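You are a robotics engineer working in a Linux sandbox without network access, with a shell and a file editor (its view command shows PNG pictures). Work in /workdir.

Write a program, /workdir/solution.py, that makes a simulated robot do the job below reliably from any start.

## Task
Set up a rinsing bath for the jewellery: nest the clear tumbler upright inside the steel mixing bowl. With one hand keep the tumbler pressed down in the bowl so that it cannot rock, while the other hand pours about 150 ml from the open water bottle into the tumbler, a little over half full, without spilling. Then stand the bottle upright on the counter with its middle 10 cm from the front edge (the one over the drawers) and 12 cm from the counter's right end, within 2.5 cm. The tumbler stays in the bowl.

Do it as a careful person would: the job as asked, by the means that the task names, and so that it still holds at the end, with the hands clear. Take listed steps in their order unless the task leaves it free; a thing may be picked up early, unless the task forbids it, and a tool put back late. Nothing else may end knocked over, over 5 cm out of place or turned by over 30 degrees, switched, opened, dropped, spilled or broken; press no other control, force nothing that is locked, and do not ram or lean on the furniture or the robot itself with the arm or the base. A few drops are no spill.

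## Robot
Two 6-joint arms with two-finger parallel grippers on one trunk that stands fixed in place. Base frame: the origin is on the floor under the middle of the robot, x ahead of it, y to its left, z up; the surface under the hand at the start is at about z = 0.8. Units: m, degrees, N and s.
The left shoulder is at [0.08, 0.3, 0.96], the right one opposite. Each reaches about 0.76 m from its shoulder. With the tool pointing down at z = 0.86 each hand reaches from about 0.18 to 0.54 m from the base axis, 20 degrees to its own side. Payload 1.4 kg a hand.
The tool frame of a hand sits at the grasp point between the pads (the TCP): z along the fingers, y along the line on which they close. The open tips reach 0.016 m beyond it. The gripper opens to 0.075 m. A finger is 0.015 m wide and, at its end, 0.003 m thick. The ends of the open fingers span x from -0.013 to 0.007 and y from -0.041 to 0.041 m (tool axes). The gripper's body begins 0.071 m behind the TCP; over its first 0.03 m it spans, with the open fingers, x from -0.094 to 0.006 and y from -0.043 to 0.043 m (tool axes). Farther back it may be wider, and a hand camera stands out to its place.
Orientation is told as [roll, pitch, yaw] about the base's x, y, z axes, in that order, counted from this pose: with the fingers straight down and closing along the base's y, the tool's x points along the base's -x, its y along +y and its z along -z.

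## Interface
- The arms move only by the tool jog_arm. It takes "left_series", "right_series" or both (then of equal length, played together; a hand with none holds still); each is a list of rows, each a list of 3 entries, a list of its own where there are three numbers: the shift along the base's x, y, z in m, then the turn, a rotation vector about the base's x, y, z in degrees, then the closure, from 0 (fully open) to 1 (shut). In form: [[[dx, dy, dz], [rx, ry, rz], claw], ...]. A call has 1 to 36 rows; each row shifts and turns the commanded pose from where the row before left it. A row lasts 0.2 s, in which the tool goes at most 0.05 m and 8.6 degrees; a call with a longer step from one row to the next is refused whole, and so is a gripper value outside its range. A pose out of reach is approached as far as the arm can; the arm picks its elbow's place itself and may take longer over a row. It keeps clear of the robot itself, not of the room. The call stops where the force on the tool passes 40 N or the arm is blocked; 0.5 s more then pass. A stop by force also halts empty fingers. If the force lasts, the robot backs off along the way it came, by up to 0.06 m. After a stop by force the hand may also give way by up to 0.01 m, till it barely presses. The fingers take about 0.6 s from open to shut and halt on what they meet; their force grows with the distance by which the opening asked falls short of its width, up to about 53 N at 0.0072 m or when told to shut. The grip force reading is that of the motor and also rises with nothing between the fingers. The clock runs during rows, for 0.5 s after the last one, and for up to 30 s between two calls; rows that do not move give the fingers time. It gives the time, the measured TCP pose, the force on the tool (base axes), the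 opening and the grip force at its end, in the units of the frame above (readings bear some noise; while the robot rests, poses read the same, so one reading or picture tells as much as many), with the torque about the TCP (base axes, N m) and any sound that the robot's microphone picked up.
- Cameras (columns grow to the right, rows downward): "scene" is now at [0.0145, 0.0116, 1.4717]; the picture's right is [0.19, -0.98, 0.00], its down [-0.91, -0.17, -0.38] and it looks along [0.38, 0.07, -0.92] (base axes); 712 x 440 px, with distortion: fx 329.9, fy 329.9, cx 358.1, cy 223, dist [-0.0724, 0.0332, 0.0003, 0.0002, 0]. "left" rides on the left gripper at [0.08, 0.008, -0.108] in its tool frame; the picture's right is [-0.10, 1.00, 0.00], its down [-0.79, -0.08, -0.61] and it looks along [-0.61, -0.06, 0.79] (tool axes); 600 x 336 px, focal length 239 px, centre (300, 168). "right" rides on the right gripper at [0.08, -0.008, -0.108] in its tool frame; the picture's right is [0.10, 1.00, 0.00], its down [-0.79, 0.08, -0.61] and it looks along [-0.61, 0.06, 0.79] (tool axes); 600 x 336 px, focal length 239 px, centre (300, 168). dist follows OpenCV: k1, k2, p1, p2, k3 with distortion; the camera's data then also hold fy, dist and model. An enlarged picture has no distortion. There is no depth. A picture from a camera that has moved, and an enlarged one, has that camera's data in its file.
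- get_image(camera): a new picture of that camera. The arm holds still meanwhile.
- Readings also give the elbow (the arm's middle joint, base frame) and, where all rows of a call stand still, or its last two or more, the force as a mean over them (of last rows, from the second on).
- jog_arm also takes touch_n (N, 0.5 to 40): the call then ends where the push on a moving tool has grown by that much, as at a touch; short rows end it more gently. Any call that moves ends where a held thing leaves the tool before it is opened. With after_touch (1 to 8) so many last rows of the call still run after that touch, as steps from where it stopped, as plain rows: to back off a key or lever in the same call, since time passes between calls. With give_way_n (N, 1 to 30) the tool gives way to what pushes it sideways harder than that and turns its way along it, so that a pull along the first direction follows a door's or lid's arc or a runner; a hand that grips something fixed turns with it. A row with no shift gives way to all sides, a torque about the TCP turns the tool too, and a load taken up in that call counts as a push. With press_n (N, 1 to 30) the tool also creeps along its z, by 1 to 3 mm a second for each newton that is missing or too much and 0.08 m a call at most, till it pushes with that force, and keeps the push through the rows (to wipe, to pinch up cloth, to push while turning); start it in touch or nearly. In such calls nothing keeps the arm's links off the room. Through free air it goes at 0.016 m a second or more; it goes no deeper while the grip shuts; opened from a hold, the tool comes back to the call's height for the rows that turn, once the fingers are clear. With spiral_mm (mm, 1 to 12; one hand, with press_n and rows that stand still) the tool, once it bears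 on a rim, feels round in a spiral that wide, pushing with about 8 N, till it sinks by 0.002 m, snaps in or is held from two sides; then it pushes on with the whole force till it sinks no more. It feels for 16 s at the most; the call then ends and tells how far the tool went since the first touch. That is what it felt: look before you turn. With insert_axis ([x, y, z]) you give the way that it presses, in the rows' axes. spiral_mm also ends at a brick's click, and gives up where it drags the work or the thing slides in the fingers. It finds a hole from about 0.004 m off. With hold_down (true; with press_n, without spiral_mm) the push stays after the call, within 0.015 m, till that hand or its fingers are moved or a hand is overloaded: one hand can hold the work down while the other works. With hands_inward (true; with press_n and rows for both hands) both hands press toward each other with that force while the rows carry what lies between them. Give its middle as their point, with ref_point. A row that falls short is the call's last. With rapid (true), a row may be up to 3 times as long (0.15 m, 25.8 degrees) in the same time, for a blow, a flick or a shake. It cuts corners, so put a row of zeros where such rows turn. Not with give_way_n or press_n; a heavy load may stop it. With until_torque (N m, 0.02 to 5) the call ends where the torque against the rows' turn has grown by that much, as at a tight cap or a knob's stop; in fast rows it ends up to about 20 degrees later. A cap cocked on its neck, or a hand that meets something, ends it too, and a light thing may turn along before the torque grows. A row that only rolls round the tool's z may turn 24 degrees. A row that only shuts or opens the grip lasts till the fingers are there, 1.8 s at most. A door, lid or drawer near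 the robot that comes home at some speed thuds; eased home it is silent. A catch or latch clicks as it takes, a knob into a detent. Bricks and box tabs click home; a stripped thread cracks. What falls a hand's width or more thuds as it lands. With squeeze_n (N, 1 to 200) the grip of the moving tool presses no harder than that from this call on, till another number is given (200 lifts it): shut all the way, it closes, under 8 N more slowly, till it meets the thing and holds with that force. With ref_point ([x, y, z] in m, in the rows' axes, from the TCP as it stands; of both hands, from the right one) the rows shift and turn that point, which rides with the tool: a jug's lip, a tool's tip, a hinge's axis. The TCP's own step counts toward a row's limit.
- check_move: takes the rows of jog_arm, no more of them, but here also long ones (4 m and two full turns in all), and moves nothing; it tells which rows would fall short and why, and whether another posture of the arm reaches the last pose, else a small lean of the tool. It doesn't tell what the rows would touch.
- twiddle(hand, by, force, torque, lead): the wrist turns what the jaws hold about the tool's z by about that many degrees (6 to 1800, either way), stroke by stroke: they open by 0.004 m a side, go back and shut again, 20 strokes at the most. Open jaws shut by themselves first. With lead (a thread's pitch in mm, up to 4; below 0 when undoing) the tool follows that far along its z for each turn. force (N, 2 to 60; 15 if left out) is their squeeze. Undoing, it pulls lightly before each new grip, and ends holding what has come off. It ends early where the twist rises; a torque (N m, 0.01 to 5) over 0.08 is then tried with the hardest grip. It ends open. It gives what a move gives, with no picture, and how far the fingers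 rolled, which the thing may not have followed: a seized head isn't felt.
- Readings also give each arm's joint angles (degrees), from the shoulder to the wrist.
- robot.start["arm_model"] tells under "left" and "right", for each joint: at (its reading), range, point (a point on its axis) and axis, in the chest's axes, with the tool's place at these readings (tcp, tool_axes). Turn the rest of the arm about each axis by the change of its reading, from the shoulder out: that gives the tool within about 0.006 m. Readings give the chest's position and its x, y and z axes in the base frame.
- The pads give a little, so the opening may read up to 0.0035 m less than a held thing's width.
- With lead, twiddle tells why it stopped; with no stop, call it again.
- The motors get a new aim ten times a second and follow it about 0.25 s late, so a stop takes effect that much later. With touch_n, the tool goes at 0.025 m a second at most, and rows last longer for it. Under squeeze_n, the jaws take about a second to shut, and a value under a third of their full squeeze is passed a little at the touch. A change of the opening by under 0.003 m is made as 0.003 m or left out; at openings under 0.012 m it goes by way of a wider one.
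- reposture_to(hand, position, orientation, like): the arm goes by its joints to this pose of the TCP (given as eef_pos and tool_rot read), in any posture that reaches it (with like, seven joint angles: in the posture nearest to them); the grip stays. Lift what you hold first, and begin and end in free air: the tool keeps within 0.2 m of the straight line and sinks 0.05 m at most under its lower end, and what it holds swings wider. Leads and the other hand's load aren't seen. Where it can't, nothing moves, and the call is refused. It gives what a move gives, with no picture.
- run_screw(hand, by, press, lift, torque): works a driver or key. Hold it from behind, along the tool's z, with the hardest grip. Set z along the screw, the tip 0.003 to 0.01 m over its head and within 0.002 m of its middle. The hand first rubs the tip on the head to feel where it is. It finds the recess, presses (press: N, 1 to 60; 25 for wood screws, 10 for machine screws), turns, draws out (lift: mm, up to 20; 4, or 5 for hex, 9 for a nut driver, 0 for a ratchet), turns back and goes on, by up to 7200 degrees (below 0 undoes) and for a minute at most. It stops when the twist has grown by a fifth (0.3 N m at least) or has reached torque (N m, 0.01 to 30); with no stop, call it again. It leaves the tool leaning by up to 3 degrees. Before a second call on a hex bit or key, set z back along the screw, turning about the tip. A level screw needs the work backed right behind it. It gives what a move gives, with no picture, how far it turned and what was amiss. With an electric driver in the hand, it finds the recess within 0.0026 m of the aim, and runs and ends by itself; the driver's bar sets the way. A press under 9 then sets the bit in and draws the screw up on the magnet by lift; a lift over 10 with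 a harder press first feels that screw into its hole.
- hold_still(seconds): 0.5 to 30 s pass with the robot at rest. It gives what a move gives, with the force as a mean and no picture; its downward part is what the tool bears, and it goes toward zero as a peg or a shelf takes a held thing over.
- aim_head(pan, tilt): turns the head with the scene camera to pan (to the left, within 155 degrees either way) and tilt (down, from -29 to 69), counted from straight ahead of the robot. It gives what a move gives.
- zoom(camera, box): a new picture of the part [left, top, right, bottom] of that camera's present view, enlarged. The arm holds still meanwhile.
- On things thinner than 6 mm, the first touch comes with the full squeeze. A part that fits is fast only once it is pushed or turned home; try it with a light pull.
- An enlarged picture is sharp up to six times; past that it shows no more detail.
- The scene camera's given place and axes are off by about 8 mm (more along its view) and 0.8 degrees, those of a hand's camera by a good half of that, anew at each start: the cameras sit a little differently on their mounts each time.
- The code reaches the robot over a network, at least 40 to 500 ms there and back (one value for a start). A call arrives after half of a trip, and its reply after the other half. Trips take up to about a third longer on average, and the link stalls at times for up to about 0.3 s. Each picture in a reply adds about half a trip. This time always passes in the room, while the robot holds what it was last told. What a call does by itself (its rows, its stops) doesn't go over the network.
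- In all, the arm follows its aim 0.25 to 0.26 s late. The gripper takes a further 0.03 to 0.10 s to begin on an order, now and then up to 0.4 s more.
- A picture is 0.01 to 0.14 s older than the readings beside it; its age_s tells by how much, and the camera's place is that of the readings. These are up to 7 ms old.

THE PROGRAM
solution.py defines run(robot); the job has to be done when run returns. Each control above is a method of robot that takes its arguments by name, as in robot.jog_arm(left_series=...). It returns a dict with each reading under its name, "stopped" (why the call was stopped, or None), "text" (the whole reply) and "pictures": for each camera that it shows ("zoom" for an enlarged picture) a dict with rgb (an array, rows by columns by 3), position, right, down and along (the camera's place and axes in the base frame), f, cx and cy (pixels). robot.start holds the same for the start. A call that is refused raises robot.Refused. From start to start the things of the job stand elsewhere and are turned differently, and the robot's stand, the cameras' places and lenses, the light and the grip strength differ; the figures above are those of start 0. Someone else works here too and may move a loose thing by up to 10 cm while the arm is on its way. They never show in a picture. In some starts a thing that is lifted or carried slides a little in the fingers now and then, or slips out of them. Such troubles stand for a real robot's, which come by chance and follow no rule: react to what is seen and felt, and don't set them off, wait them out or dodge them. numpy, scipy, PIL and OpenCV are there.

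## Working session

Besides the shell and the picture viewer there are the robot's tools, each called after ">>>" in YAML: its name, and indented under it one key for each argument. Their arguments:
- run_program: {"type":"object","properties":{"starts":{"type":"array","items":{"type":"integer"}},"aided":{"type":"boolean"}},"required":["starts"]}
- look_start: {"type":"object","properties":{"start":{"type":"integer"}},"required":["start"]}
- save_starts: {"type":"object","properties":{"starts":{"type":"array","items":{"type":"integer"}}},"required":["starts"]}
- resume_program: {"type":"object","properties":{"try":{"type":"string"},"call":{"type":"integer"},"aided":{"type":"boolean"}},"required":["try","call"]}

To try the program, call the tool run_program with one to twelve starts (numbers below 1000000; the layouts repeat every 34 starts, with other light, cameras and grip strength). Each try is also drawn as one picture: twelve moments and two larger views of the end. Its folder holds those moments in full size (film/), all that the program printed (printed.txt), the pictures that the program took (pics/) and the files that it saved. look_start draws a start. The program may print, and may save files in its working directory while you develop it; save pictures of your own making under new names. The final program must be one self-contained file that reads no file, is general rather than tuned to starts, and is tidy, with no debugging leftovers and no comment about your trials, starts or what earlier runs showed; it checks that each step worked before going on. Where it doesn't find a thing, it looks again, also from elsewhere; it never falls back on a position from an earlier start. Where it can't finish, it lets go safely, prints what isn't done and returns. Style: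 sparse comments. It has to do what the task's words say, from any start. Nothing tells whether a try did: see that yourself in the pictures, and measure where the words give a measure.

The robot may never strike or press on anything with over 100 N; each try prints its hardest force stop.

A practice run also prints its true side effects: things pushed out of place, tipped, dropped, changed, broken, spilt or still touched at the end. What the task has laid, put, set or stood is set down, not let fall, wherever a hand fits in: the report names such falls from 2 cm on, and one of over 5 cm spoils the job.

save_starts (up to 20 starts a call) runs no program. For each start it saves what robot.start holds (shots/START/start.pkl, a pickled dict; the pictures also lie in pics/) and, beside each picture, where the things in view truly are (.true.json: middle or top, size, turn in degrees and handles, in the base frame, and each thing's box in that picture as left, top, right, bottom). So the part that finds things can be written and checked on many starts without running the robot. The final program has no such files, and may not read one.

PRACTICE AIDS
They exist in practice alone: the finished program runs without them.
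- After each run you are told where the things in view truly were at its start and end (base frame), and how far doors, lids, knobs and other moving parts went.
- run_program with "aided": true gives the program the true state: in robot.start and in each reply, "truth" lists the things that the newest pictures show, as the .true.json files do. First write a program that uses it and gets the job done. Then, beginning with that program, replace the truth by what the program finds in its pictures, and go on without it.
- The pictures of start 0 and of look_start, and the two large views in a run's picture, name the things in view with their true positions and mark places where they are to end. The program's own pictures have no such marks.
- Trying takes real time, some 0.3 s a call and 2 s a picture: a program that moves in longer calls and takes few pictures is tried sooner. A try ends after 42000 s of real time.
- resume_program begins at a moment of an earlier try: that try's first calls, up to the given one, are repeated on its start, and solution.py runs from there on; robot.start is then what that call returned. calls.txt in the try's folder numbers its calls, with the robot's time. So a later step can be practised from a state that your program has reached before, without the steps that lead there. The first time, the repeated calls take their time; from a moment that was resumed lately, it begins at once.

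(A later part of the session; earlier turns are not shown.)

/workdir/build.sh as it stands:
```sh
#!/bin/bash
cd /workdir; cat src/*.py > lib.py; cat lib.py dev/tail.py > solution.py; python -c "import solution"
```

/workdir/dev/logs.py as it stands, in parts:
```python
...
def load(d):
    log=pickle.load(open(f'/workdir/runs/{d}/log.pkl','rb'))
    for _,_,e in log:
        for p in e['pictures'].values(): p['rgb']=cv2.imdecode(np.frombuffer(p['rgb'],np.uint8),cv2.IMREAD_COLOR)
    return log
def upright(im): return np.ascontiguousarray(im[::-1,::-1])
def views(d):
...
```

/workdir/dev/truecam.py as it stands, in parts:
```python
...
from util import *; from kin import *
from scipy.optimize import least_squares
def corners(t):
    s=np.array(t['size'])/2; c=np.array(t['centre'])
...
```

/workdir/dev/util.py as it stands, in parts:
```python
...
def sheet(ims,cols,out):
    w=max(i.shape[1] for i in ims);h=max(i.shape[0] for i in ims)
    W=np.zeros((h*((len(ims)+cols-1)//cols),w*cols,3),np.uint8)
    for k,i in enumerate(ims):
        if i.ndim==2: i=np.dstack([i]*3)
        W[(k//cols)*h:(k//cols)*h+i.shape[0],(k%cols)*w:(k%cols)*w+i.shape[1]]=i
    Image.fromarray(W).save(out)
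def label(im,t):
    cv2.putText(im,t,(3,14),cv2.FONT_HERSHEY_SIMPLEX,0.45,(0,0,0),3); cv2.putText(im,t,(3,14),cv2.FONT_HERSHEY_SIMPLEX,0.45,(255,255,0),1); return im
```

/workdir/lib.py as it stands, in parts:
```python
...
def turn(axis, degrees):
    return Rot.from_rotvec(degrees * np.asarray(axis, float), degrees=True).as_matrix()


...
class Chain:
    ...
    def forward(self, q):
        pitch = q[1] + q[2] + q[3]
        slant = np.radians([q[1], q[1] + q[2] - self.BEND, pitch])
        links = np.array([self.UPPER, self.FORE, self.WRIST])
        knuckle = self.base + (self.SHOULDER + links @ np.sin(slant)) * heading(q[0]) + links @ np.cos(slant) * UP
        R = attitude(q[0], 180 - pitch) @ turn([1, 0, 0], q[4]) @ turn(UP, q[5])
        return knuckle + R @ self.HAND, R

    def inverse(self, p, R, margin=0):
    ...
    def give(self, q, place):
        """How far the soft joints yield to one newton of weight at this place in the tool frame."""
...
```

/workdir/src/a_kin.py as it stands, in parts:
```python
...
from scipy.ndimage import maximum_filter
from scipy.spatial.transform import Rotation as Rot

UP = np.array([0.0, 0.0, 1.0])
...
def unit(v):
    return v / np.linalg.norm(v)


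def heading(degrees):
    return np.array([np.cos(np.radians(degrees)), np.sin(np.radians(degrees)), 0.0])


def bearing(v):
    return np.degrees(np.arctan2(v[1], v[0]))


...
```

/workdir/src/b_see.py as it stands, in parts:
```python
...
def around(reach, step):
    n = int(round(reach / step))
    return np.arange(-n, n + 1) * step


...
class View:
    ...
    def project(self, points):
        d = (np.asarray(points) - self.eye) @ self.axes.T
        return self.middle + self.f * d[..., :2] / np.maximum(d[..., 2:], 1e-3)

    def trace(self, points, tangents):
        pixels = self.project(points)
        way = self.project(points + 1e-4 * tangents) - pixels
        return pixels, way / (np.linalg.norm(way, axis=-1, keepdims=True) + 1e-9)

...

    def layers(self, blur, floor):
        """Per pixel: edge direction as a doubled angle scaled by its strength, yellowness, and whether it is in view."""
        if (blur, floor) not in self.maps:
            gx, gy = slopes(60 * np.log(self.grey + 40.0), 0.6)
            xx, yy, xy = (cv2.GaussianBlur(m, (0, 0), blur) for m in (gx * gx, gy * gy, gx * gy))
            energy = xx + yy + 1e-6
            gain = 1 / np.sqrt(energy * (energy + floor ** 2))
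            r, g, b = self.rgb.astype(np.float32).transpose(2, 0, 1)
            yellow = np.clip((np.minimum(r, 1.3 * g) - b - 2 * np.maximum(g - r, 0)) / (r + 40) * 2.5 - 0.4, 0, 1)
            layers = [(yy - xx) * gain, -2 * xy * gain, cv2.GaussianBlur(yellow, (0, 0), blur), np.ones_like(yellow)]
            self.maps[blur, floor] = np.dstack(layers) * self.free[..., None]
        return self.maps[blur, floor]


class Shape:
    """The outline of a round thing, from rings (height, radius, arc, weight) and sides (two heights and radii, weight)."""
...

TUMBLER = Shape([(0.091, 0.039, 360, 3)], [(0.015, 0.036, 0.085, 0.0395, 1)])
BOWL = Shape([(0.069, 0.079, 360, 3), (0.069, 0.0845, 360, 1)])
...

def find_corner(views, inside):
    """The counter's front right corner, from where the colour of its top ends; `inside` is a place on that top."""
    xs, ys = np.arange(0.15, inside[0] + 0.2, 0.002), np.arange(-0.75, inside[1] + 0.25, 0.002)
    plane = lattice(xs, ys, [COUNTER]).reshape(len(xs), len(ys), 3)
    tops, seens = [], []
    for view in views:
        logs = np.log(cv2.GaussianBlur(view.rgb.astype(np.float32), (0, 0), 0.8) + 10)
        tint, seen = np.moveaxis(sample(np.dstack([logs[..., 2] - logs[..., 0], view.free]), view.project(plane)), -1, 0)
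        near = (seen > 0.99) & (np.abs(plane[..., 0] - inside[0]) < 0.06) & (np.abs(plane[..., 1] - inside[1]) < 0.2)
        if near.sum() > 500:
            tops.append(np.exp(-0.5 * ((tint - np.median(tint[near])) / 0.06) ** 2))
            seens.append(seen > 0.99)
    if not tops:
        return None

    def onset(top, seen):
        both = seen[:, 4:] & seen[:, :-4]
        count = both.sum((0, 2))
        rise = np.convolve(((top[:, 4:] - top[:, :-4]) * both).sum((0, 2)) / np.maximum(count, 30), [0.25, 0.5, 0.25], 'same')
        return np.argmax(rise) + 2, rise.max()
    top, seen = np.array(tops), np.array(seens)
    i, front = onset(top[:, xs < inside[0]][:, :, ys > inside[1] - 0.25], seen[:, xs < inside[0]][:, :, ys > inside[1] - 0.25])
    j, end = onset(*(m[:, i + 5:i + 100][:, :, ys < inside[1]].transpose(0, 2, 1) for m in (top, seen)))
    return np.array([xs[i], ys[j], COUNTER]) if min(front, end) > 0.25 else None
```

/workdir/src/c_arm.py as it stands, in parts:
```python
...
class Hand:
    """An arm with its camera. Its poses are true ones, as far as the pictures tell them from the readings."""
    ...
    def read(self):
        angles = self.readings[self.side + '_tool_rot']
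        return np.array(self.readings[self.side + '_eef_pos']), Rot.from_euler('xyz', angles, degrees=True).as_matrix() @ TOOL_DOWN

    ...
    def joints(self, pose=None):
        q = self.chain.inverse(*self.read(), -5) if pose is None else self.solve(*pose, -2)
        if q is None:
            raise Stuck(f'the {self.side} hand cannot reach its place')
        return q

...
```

View /workdir/view/a.png

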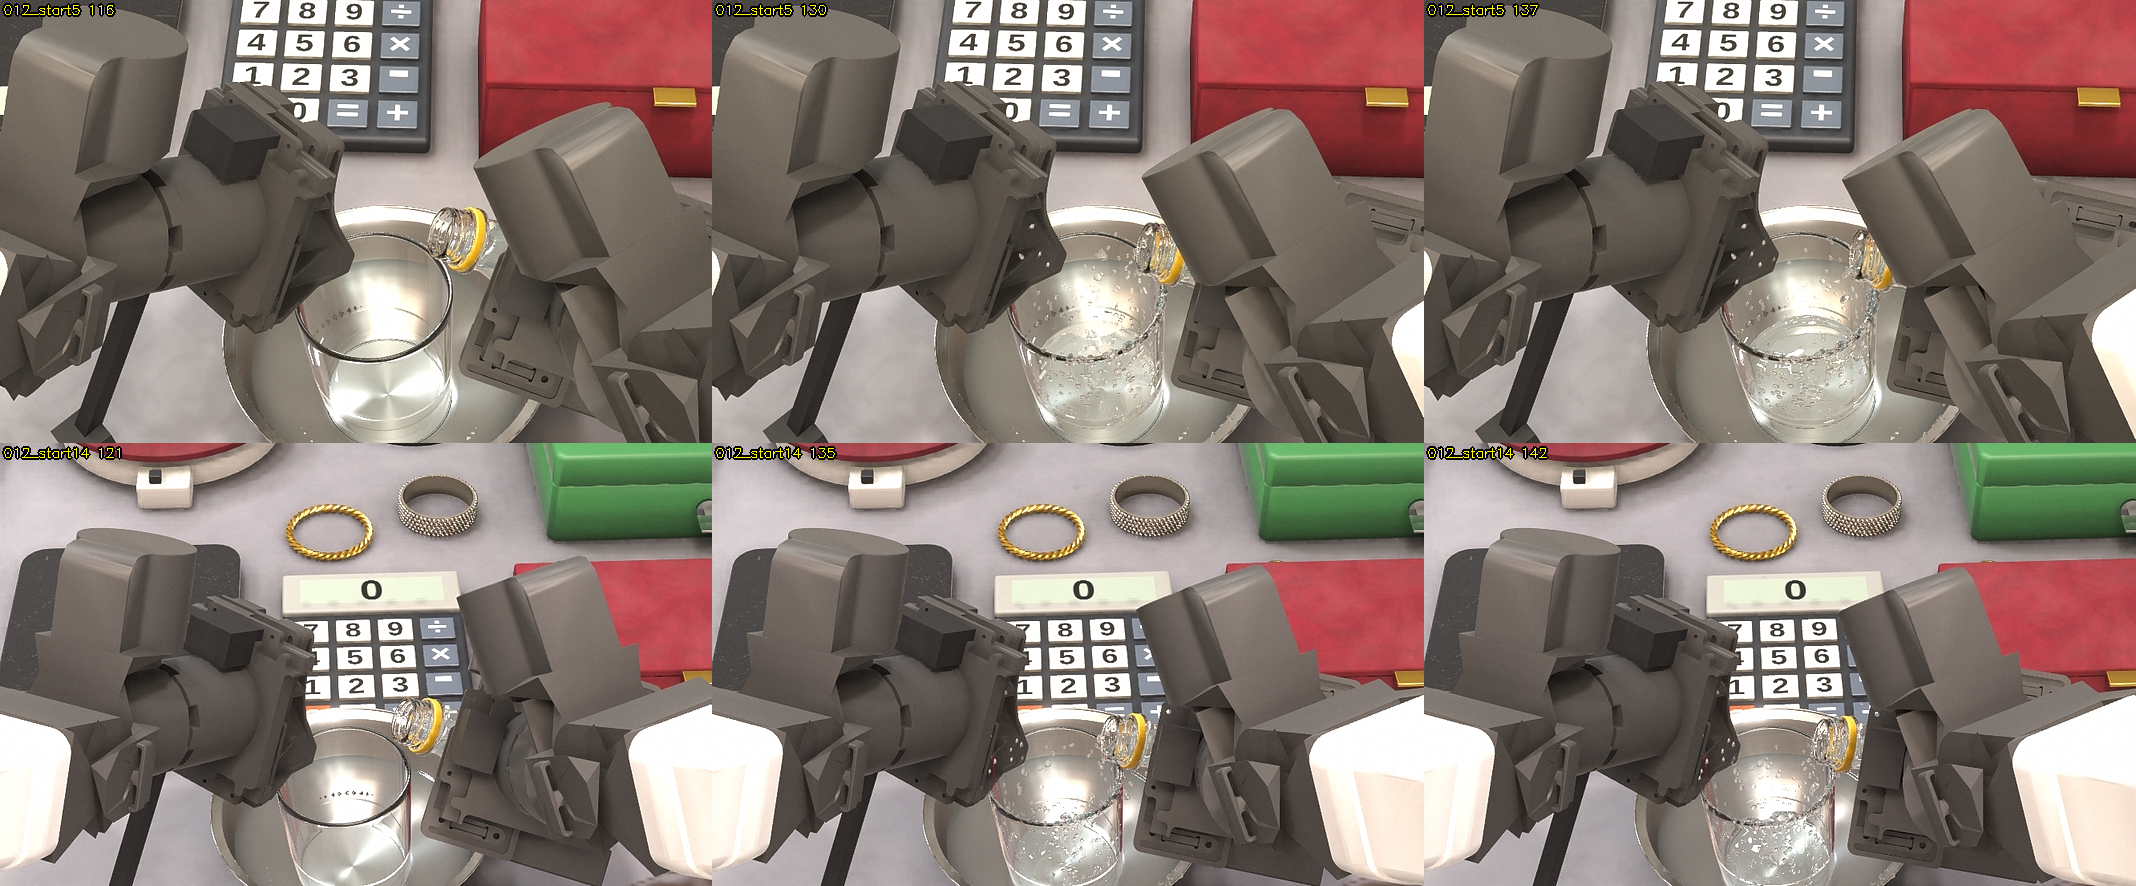

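```bash
cd /workdir && cat > /tmp/a.py <<'E'
import sys,os; sys.path.insert(0,'dev'); sys.path.insert(0,'.')
from logs import *; from lib import *
np.set_printoptions(precision=2,suppress=True,linewidth=170)
def track(d,side):
    log=load(d)
    class R: start=log[0][2]
    rd=dict(R.start); h=Hand(R,side,rd); aim=h.read(); out={}
    for i,(n,kw,e) in enumerate(log):
        if n=='jog_arm' and side+'_series' in kw:
            for s,t,c in kw[side+'_series']: aim=aim[0]+s,turn(t,1)@aim[1]
            rd.update(e); out[i]=(h.chain.inverse(*aim,-10),h.joints(),aim,h.read(),e)
    return out,h
for d,ns in(('012_start5',[*range(69,77),*range(140,148)]),('012_start14',[*range(74,82),*range(145,153)])):
    T,h=track(d,'right'); X=[]
    for n in ns:
        a,q,aim,p,e=T[n]; X.append(np.r_[(a-q)[1:5],(aim[0]-p[0])*1000,e['right_mean force'],e['right_ft_torque'][:2]])
    X=np.array(X); print(X)
    g=h.chain.give(q,np.zeros(3)); print('give',g,(h.chain.forward(q+g)[0]-h.chain.forward(q)[0])*1000)
    r=X.reshape(2,4,2,-1); r=(r-r.mean(1,keepdims=True)).reshape(16,-1); print('sd',r.std(0)*(16/12)**.5); print(np.corrcoef(r[:,:4].T)); print('change',X[8:].mean(0)-X[:8].mean(0))
E
python /tmp/a.py
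```

```text
[[-1.87 -2.06 -6.33 -1.07 19.    5.59 49.97 -0.12  0.14 -8.33 -0.01  0.  ]
 [-1.12 -0.93 -5.3  -0.9  11.6   3.29 33.67 -0.01 -0.31 -1.41  0.   -0.04]
 [-2.   -1.8  -6.25 -0.99 17.8   4.89 48.77  1.71 -0.05 -7.52  0.    0.  ]
 [-0.92 -1.02 -5.15 -0.97 11.6   3.49 32.37  0.33 -0.23 -2.29 -0.04 -0.05]
 [-2.01 -1.76 -6.42 -0.82 17.8   5.79 49.17 -0.64  0.53 -8.05 -0.02  0.01]
 [-0.84 -1.02 -5.6  -1.   12.4   3.69 33.47 -0.53 -0.32 -3.96  0.03 -0.08]
 [-2.06 -1.76 -6.69 -1.02 18.2   5.89 50.47  0.1   0.52 -8.96 -0.02  0.  ]
 [-0.98 -1.06 -5.1  -0.72 11.7   3.99 32.77 -0.21  0.17 -2.13  0.   -0.04]
 [-1.53 -2.24 -5.39 -1.16 17.7   5.69 45.67 -0.76  0.26 -6.43 -0.05  0.  ]
 [-0.64 -1.11 -5.23 -0.89 12.4   3.09 31.37 -0.73 -0.21 -2.84 -0.02 -0.09]
 [-1.68 -1.97 -6.16 -0.93 18.1   5.79 47.47  0.02  0.38 -8.86  0.    0.01]
 [-0.86 -1.24 -4.72 -0.54 12.1   3.79 31.77  0.15 -0.05 -2.12 -0.02 -0.06]
 [-1.69 -2.19 -5.7  -0.91 18.3   5.79 47.37 -0.39  0.77 -7.91 -0.03  0.04]
 [-0.68 -1.07 -5.3  -0.59 12.3   3.79 31.47 -0.58  0.15 -3.9  -0.02 -0.1 ]
 [-2.02 -2.08 -5.75 -0.82 18.1   5.59 48.97  0.1  -0.1  -7.29 -0.02  0.04]
 [-0.44 -1.41 -5.07 -0.69 13.3   4.09 31.27 -1.03  0.07 -3.55  0.03 -0.1 ]]
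give [0.   0.28 0.28 1.15 0.12 0.01] [-3.39 -0.93 -7.87]
sd [0.15 0.12 0.25 0.13 0.45 0.35 0.84 0.63 0.27 0.89 0.02 0.02]
[[ 1.   -0.53 -0.03 -0.58]
 [-0.53  1.   -0.56  0.24]
 [-0.03 -0.56  1.    0.08]
 [-0.58  0.24  0.08  1.  ]]
change [ 0.28 -0.24  0.44  0.12  0.28  0.12 -1.91 -0.48  0.1  -0.03 -0.01 -0.01]
[[-3.07 -1.78 -5.9  -1.02 18.73  3.91 61.16 -0.62 -0.03 -7.78  0.    0.09]
 [-1.17 -1.19 -4.99 -1.02 13.13  3.71 36.46 -2.17 -0.17 -3.2  -0.04 -0.03]
 [-2.97 -1.74 -5.76 -1.29 17.73  4.61 59.66 -0.37  0.13 -7.19 -0.01  0.01]
 [-1.12 -1.07 -5.34 -0.91 13.43  4.01 36.16 -1.64  0.48 -3.66 -0.01 -0.1 ]
 [-3.07 -1.63 -5.51 -1.18 16.83  4.11 59.06  3.31 -0.39 -7.17  0.    0.03]
 [-1.23 -0.99 -4.97 -1.05 12.23  4.01 35.66 -1.6   0.02 -3.61 -0.03 -0.07]
 [-2.98 -1.62 -5.82 -1.1  17.63  3.91 58.96  2.09  0.05 -7.41  0.    0.  ]
 [-1.14 -1.02 -5.04 -1.01 12.63  3.41 35.16 -0.18 -0.42 -2.35  0.02 -0.03]
 [-2.93 -1.58 -5.35 -0.77 16.43  4.91 56.66 -1.39 -0.31 -7.98 -0.02  0.  ]
 [-1.28 -0.69 -4.84 -0.78 10.83  4.41 33.36  0.41 -0.65 -3.36 -0.01 -0.05]
 [-3.   -1.65 -5.7  -0.92 17.43  5.01 58.96 -0.03 -0.18 -7.73  0.    0.03]
 [-1.17 -0.94 -4.7  -0.79 11.53  4.31 33.66 -1.22  0.06 -3.19 -0.01  0.01]
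 [-3.04 -1.87 -5.44 -0.97 17.93  4.41 60.06  0.02 -0.52 -7.11  0.01  0.07]
 [-1.31 -0.54 -5.03 -0.99 10.53  3.91 33.26 -1.75 -0.37 -2.78 -0.02 -0.07]
 [-2.82 -1.93 -5.55 -1.06 18.23  4.71 58.86  0.76  0.05 -7.03  0.    0.08]
 [-1.12 -0.9  -4.69 -1.05 11.13  4.11 32.96 -0.04 -0.52 -3.02 -0.04 -0.06]]
give [0.   0.39 0.29 1.03 0.21 0.02] [-3.38 -0.69 -9.04]
sd [0.08 0.14 0.16 0.11 0.65 0.28 0.93 1.25 0.3  0.43 0.02 0.04]
[[ 1.   -0.49  0.09 -0.23]
 [-0.49  1.   -0.22  0.21]
 [ 0.09 -0.22  1.   -0.12]
 [-0.23  0.21 -0.12  1.  ]]
change [ 0.01  0.12  0.25  0.15 -1.04  0.51 -1.81 -0.26 -0.26  0.02 -0.    0.01]
```

```bash
cd /workdir && cat > /tmp/a.py <<'E'
import sys,os; sys.path.insert(0,'dev'); sys.path.insert(0,'.')
from logs import *; from lib import *
ims=[]
for d,ns in(('012_start5',(77,84,91,105,119,133)),('012_start14',(82,89,96,110,124,138))):
    log=load(d)
    for n in ns:
        im=upright(log[n][2]['pictures']['left']['rgb']); r,g,b=im.astype(np.float32).transpose(2,0,1)
        y=np.clip((np.minimum(r,1.3*g)-b-2*np.maximum(g-r,0))/(r+40)*2.5-.4,0,1); y[:,:330]=0; y[200:]=0
        cy,cx=np.unravel_index(cv2.GaussianBlur(y,(0,0),14).argmax(),y.shape); cy=max(cy,40)
        ims.append(label(cv2.resize(im[cy-40:cy+40,cx-40:cx+40],None,fx=4,fy=4,interpolation=cv2.INTER_CUBIC),f'{n}'))
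        ims.append(cv2.resize((np.dstack([y]*3)[cy-40:cy+40,cx-40:cx+40]*255).astype(np.uint8),None,fx=4,fy=4,interpolation=cv2.INTER_CUBIC))
sheet(ims,6,'view/a.png')
E
python /tmp/a.py
```

```text
(no output)
```

View /workdir/view/a.png

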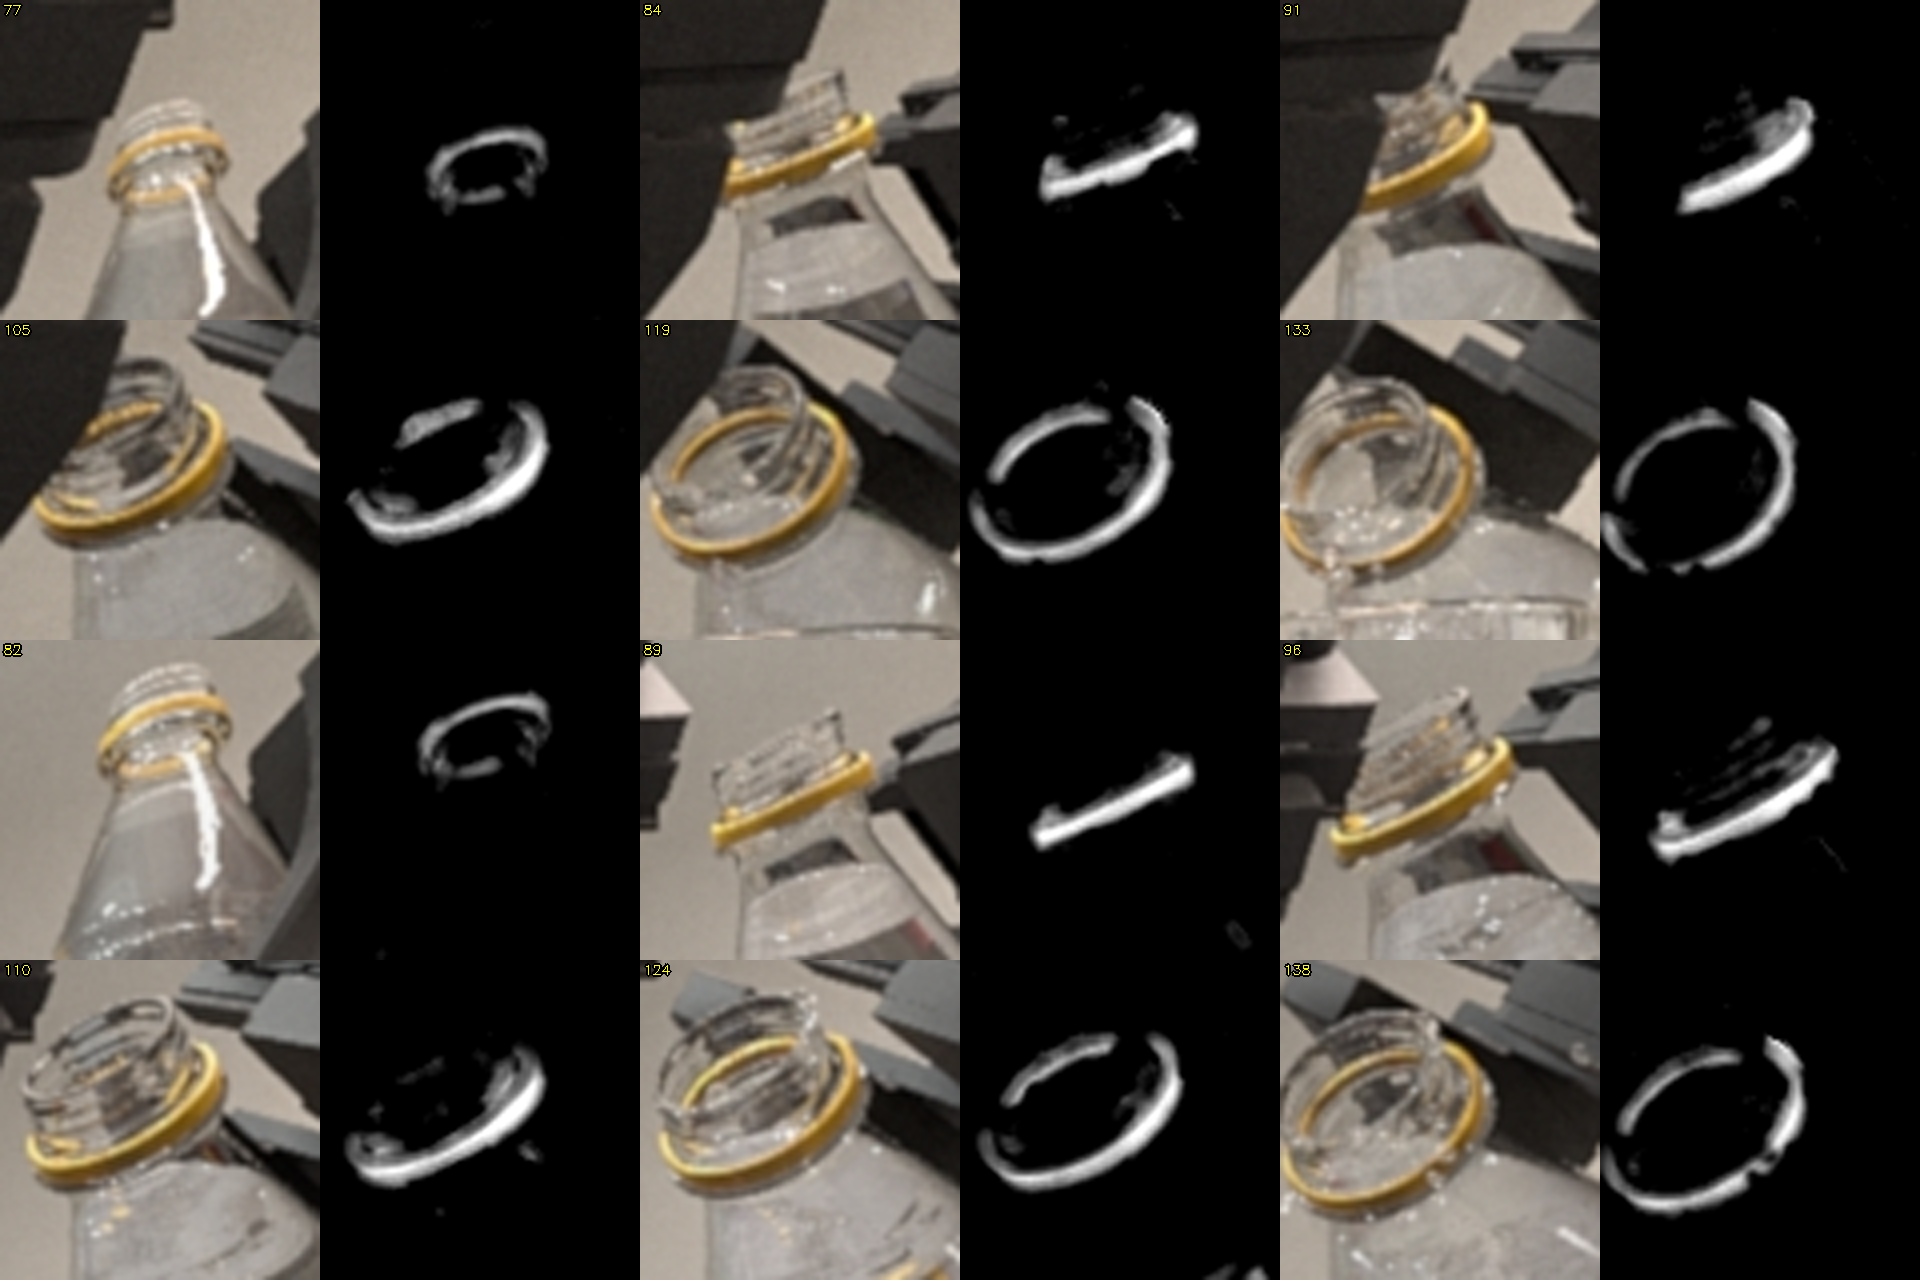

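```bash
cd /workdir && python - <<'E'
s=open('src/b_see.py').read()
s=s.replace('''            r, g, b = self.rgb.astype(np.float32).transpose(2, 0, 1)
            yellow = np.clip((np.minimum(r, 1.3 * g) - b - 2 * np.maximum(g - r, 0)) / (r + 40) * 2.5 - 0.4, 0, 1)
''','''            yellow = np.clip(2.5 * self.yellowness() - 0.4, 0, 1)
''')
s=s.replace('''    def layers(self''','''    def yellowness(self):
        r, g, b = self.rgb.astype(np.float32).transpose(2, 0, 1)
        return (np.minimum(r, 1.3 * g) - b - 2 * np.maximum(g - r, 0)) / (r + 40)

    def layers(self''')
s=s.replace('''def find_corner(''','''def find_collar(view, guess, axis):
    """The middle of the yellow ring on the bottle's neck, from the outline of its near half."""
    scale = view.f / np.linalg.norm(guess - view.eye)
    window = np.linalg.norm(np.dstack(np.indices(view.grey.shape)[::-1]) - view.project(guess), axis=-1) < 0.05 * scale
    yellow = cv2.GaussianBlur(view.yellowness(), (0, 0), 0.00035 * scale) * window
    if not window.any() or yellow.max() < 0.3:
        return None
    level = 0.6 * max(np.percentile(yellow[window], 80), 0) + 0.4 * yellow.max()
    _, labels, stats, _ = cv2.connectedComponentsWithStats((yellow > level).astype(np.uint8))
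    pixels = np.argwhere(labels == 1 + np.argmax(stats[1:, cv2.CC_STAT_AREA]))[:, ::-1]
    angles = np.radians(bearing(view.trace(guess, -axis)[1]) + around(90, 10))
    ways = np.array([np.cos(angles), np.sin(angles)])
    extents = (pixels @ ways).max(0) + 0.5
    across = unit(np.cross(axis, guess - view.eye))
    ring = np.array([h * axis + COLLAR_RADIUS * turn(axis, a) @ across for a in range(0, 360, 5) for h in (-0.0018, 0.0018)])

    def misfit(middle):
        return ((view.project(middle + ring) @ ways).max(0) - extents) / scale
    fit = least_squares(misfit, guess, loss='soft_l1', f_scale=0.0003, x_scale=0.01)
    return fit.x if np.abs(fit.fun).mean() < 0.0008 and np.linalg.norm(fit.x - guess) < 0.045 else None


def find_corner(''')
s=s.replace("TUMBLER = Shape(","COLLAR_HEIGHT, COLLAR_RADIUS = 0.196, 0.0168\nTUMBLER = Shape(")
open('src/b_see.py','w').write(s)
s=open('src/a_kin.py').read()
s=s.replace("from scipy.spatial","from scipy.optimize import least_squares\nfrom scipy.spatial")
open('src/a_kin.py','w').write(s)
E
./build.sh; cat > /tmp/a.py <<'E'
import sys,os; sys.path.insert(0,'dev'); sys.path.insert(0,'.')
from logs import *; from lib import *
np.set_printoptions(precision=1,suppress=True,linewidth=170)
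for d,ns in(('012_start5',range(77,134,7)),('012_start14',range(82,139,7))):
    V,log=views(d)
    for n in ns:
        v=V[n]; b=v.truth['water bottle']; t=v.truth['tumbler']
        axis=turn(UP,92)@turn([0,1,0],b.get('tilt',0))@UP; ring=np.array(b['centre'])+(0.196-.1065)*axis
        tcp,R=v.pose; az=bearing(R[:,2]); rim=tcp-0.0365*heading(az+90)+0.005*UP
        true_rim=np.array(t['centre'])+0.046*(turn(heading(az),-t.get('tilt',0))@UP)
        c=find_collar(v,ring+[.01,.01,.01],axis)
        print(n,b.get('tilt'),'true rel',(ring-true_rim)*1000,'rim err',(rim-true_rim)*1000,'ring err',None if c is None else (c-ring)*1000,'range',None if c is None else round(np.linalg.norm(c-v.eye)*1000))
E
python /tmp/a.py
```

```text
77 3 true rel [   5.5 -172.5  151.5] rim err [-1.3  2.4 -2.9] ring err None range None
84 39 true rel [ -1.3 -87.9  91.7] rim err [-1.2  2.3 -3. ] ring err [  5.9 -23.3  13.6] range 268
91 49 true rel [ -0.7 -51.7  68.8] rim err [-1.   2.3 -2.9] ring err None range None
98 54 true rel [ -0.9 -48.8  60.7] rim err [-2.1  2.1 -3.7] ring err [  6.7 -22.6  10.5] range 219
105 59 true rel [ -1.  -46.5  49.2] rim err [-1.9  2.1 -3.5] ring err [ 2.5 -8.2  3.1] range 196
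112 62 true rel [ -0.7 -45.8  48.2] rim err [-2.1  2.5 -3.2] ring err [ 1.3 -3.9  1.4] range 190
119 67 true rel [ -0.8 -43.4  39.1] rim err [-1.8  2.4 -3.2] ring err [ 0.3 -0.9  0.2] range 182
126 71 true rel [ -0.9 -43.2  36.3] rim err [-2.6  2.2 -3. ] ring err [  7.7 -29.8   9.9] range 212
133 74 true rel [ -0.9 -43.8  32.8] rim err [-2.4  2.2 -3.1] ring err None range None
82 4 true rel [ -17.3 -167.2  172.4] rim err [-7.1 -2.4  7.7] ring err None range None
89 38 true rel [-21.  -89.4 109.6] rim err [-8.  -2.5  7.3] ring err [ -0.5 -21.5  19. ] range 279
96 48 true rel [-21.4 -53.   91. ] rim err [-8.  -2.6  7.6] ring err [ -2.4 -15.5  14.9] range 232
103 53 true rel [-23.6 -48.   80. ] rim err [-8.  -2.6  7.8] ring err [ -2.3 -17.4  15.8] range 224
110 58 true rel [-23.8 -46.6  69.5] rim err [-8.7 -3.   7.2] ring err [ -2.6 -17.2  14.2] range 217
117 62 true rel [-24.8 -45.5  63.1] rim err [-7.3 -2.5  8.2] ring err [ -1.4 -19.1  14.5] range 214
124 66 true rel [-24.  -44.7  56.5] rim err [-7.8 -2.7  7.8] ring err [ -3.5 -15.6  13.6] range 207
131 70 true rel [-25.1 -43.4  50.7] rim err [-9.5 -2.9  7. ] ring err [-5.5 -9.5 10.2] range 196
138 73 true rel [-26.1 -43.9  50.3] rim err [-9.6 -3.   6.8] ring err None range None
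```

```bash
cd /workdir && python - <<'E'
s=open('src/b_see.py').read()
s=s.replace('''    _, labels, stats, _ = cv2.connectedComponentsWithStats((yellow > level).astype(np.uint8))
    pixels = np.argwhere(labels == 1 + np.argmax(stats[1:, cv2.CC_STAT_AREA]))[:, ::-1]
''','''    _, labels, stats, middles = cv2.connectedComponentsWithStats((yellow > level).astype(np.uint8))
    areas = np.r_[0, stats[1:, cv2.CC_STAT_AREA]]
    parts = (areas > 0.05 * areas.max()) & (np.linalg.norm(middles - middles[np.argmax(areas)], axis=1) < 0.032 * scale)
    pixels = np.argwhere(parts[labels])[:, ::-1]
''')
s=s.replace("+ 0.4 * yellow.max()","+ 0.35 * yellow.max()").replace("0.6 * max(np.percentile","0.65 * max(np.percentile").replace("0.196, 0.0168","0.196, 0.0156")
open('src/b_see.py','w').write(s)
E
./build.sh; python /tmp/a.py
```

```text
77 3 true rel [   5.5 -172.5  151.5] rim err [-1.3  2.4 -2.9] ring err None range None
84 39 true rel [ -1.3 -87.9  91.7] rim err [-1.2  2.3 -3. ] ring err [ 0.9 -4.   2.7] range 245
91 49 true rel [ -0.7 -51.7  68.8] rim err [-1.   2.3 -2.9] ring err None range None
98 54 true rel [ -0.9 -48.8  60.7] rim err [-2.1  2.1 -3.7] ring err [ 1.1 -5.3  2. ] range 199
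105 59 true rel [ -1.  -46.5  49.2] rim err [-1.9  2.1 -3.5] ring err [-2.1  5.7 -2.9] range 180
112 62 true rel [ -0.7 -45.8  48.2] rim err [-2.1  2.5 -3.2] ring err [-2.9  8.6 -4.1] range 176
119 67 true rel [ -0.8 -43.4  39.1] rim err [-1.8  2.4 -3.2] ring err [-4.5 12.9 -4.9] range 166
126 71 true rel [ -0.9 -43.2  36.3] rim err [-2.6  2.2 -3. ] ring err [-4.5 13.8 -4.4] range 164
133 74 true rel [ -0.9 -43.8  32.8] rim err [-2.4  2.2 -3.1] ring err [-4.2 13.4 -4.4] range 164
82 4 true rel [ -17.3 -167.2  172.4] rim err [-7.1 -2.4  7.7] ring err None range None
89 38 true rel [-21.  -89.4 109.6] rim err [-8.  -2.5  7.3] ring err [-5.4 -5.3  8.5] range 259
96 48 true rel [-21.4 -53.   91. ] rim err [-8.  -2.6  7.6] ring err [-7.5 -0.4  4.8] range 214
103 53 true rel [-23.6 -48.   80. ] rim err [-8.  -2.6  7.8] ring err [-7.2 -2.8  6.6] range 206
110 58 true rel [-23.8 -46.6  69.5] rim err [-8.7 -3.   7.2] ring err [-7.2 -3.8  6.4] range 200
117 62 true rel [-24.8 -45.5  63.1] rim err [-7.3 -2.5  8.2] ring err [-6.3 -4.6  7. ] range 197
124 66 true rel [-24.  -44.7  56.5] rim err [-7.8 -2.7  7.8] ring err [-8.1 -2.4  6.8] range 192
131 70 true rel [-25.1 -43.4  50.7] rim err [-9.5 -2.9  7. ] ring err [-9.6  2.3  4.7] range 183
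138 73 true rel [-26.1 -43.9  50.3] rim err [-9.6 -3.   6.8] ring err [-9.9  4.   3. ] range 180
```

```bash
cd /workdir && ls runs | tail -4 && grep -n "def " src/*.py | cut -c1-110 | tail -50
```

```text
011_start14
012_start14
012_start24
012_start5
src/b_see.py:201:def refine(view, shape, guess, reach, axis=UP):
src/b_see.py:203:    def score(feet, **how):
src/b_see.py:210:def find_collar(view, guess, axis):
src/b_see.py:228:    def misfit(middle):
src/b_see.py:234:def find_corner(views, inside):
src/b_see.py:249:    def onset(top, seen):
src/c_arm.py:3:def eased(n):
src/c_arm.py:8:def between(a, b, u):
src/c_arm.py:17:    def __init__(self, robot, side, readings):
src/c_arm.py:27:    def width(self):
src/c_arm.py:30:    def read(self):
src/c_arm.py:34:    def true(self, p, R):
src/c_arm.py:37:    def pose(self):
src/c_arm.py:40:    def solve(self, p, R, margin=0):
src/c_arm.py:44:    def reaches(self, poses, margin=3):
src/c_arm.py:47:    def joints(self, pose=None):
src/c_arm.py:53:    def lead(self, q, weight):
src/c_arm.py:59:    def lag(self):
src/c_arm.py:63:    def send(self, aims, rest=1, **options):
src/c_arm.py:79:    def follow(self, path, weight=None, rest=1):
src/c_arm.py:94:    def line(self, pose, speed=0.08, spin=25, **how):
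src/c_arm.py:99:    def go(self, pose, within=0.002, **how):
src/c_arm.py:110:    def sweep(self, pose):
src/c_arm.py:115:    def rise(self, z):
src/c_arm.py:126:    def bear(self, weight):
src/c_arm.py:130:    def heft(self):
src/c_arm.py:137:    def weigh(self, q):
src/c_arm.py:148:    def grip(self, width, **options):
src/c_arm.py:153:    def picture(self, box=None):
src/c_arm.py:160:    def place_camera(self, view):
src/c_arm.py:165:    def level(self, views, reach, firmness):
src/c_arm.py:171:        def score(turns, blur=0.0):
src/c_arm.py:179:    def calibrate(self, views):
src/c_arm.py:183:        def score(shifts):
src/c_arm.py:189:    def look(self):
src/c_arm.py:194:    def close_up(self, view, target, radius):
src/c_arm.py:203:    def face(self, target, distance, lean):
src/d_job.py:9:    def __init__(self, robot):
src/d_job.py:13:    def lookout(self, hand, k):
src/d_job.py:17:    def survey(self):
src/d_job.py:34:    def pinch(self, foot, above=0.0):
src/d_job.py:40:    def take_tumbler(self):
src/d_job.py:67:    def nest(self):
src/d_job.py:93:    def clasp(self, foot, azimuth, back=0.0, above=0.0):
src/d_job.py:96:    def approach_azimuth(self, foot):
src/d_job.py:104:    def take_bottle(self):
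src/d_job.py:129:    def pouring(self, tilt):
src/d_job.py:137:    def tip(self, start, end, rate):
src/d_job.py:141:    def pour(self):
src/d_job.py:167:def run(robot):
```

```bash
cd /workdir && python dev/logs.py 012_start24 2 18 22 25 28
```

```text
(no output)
```

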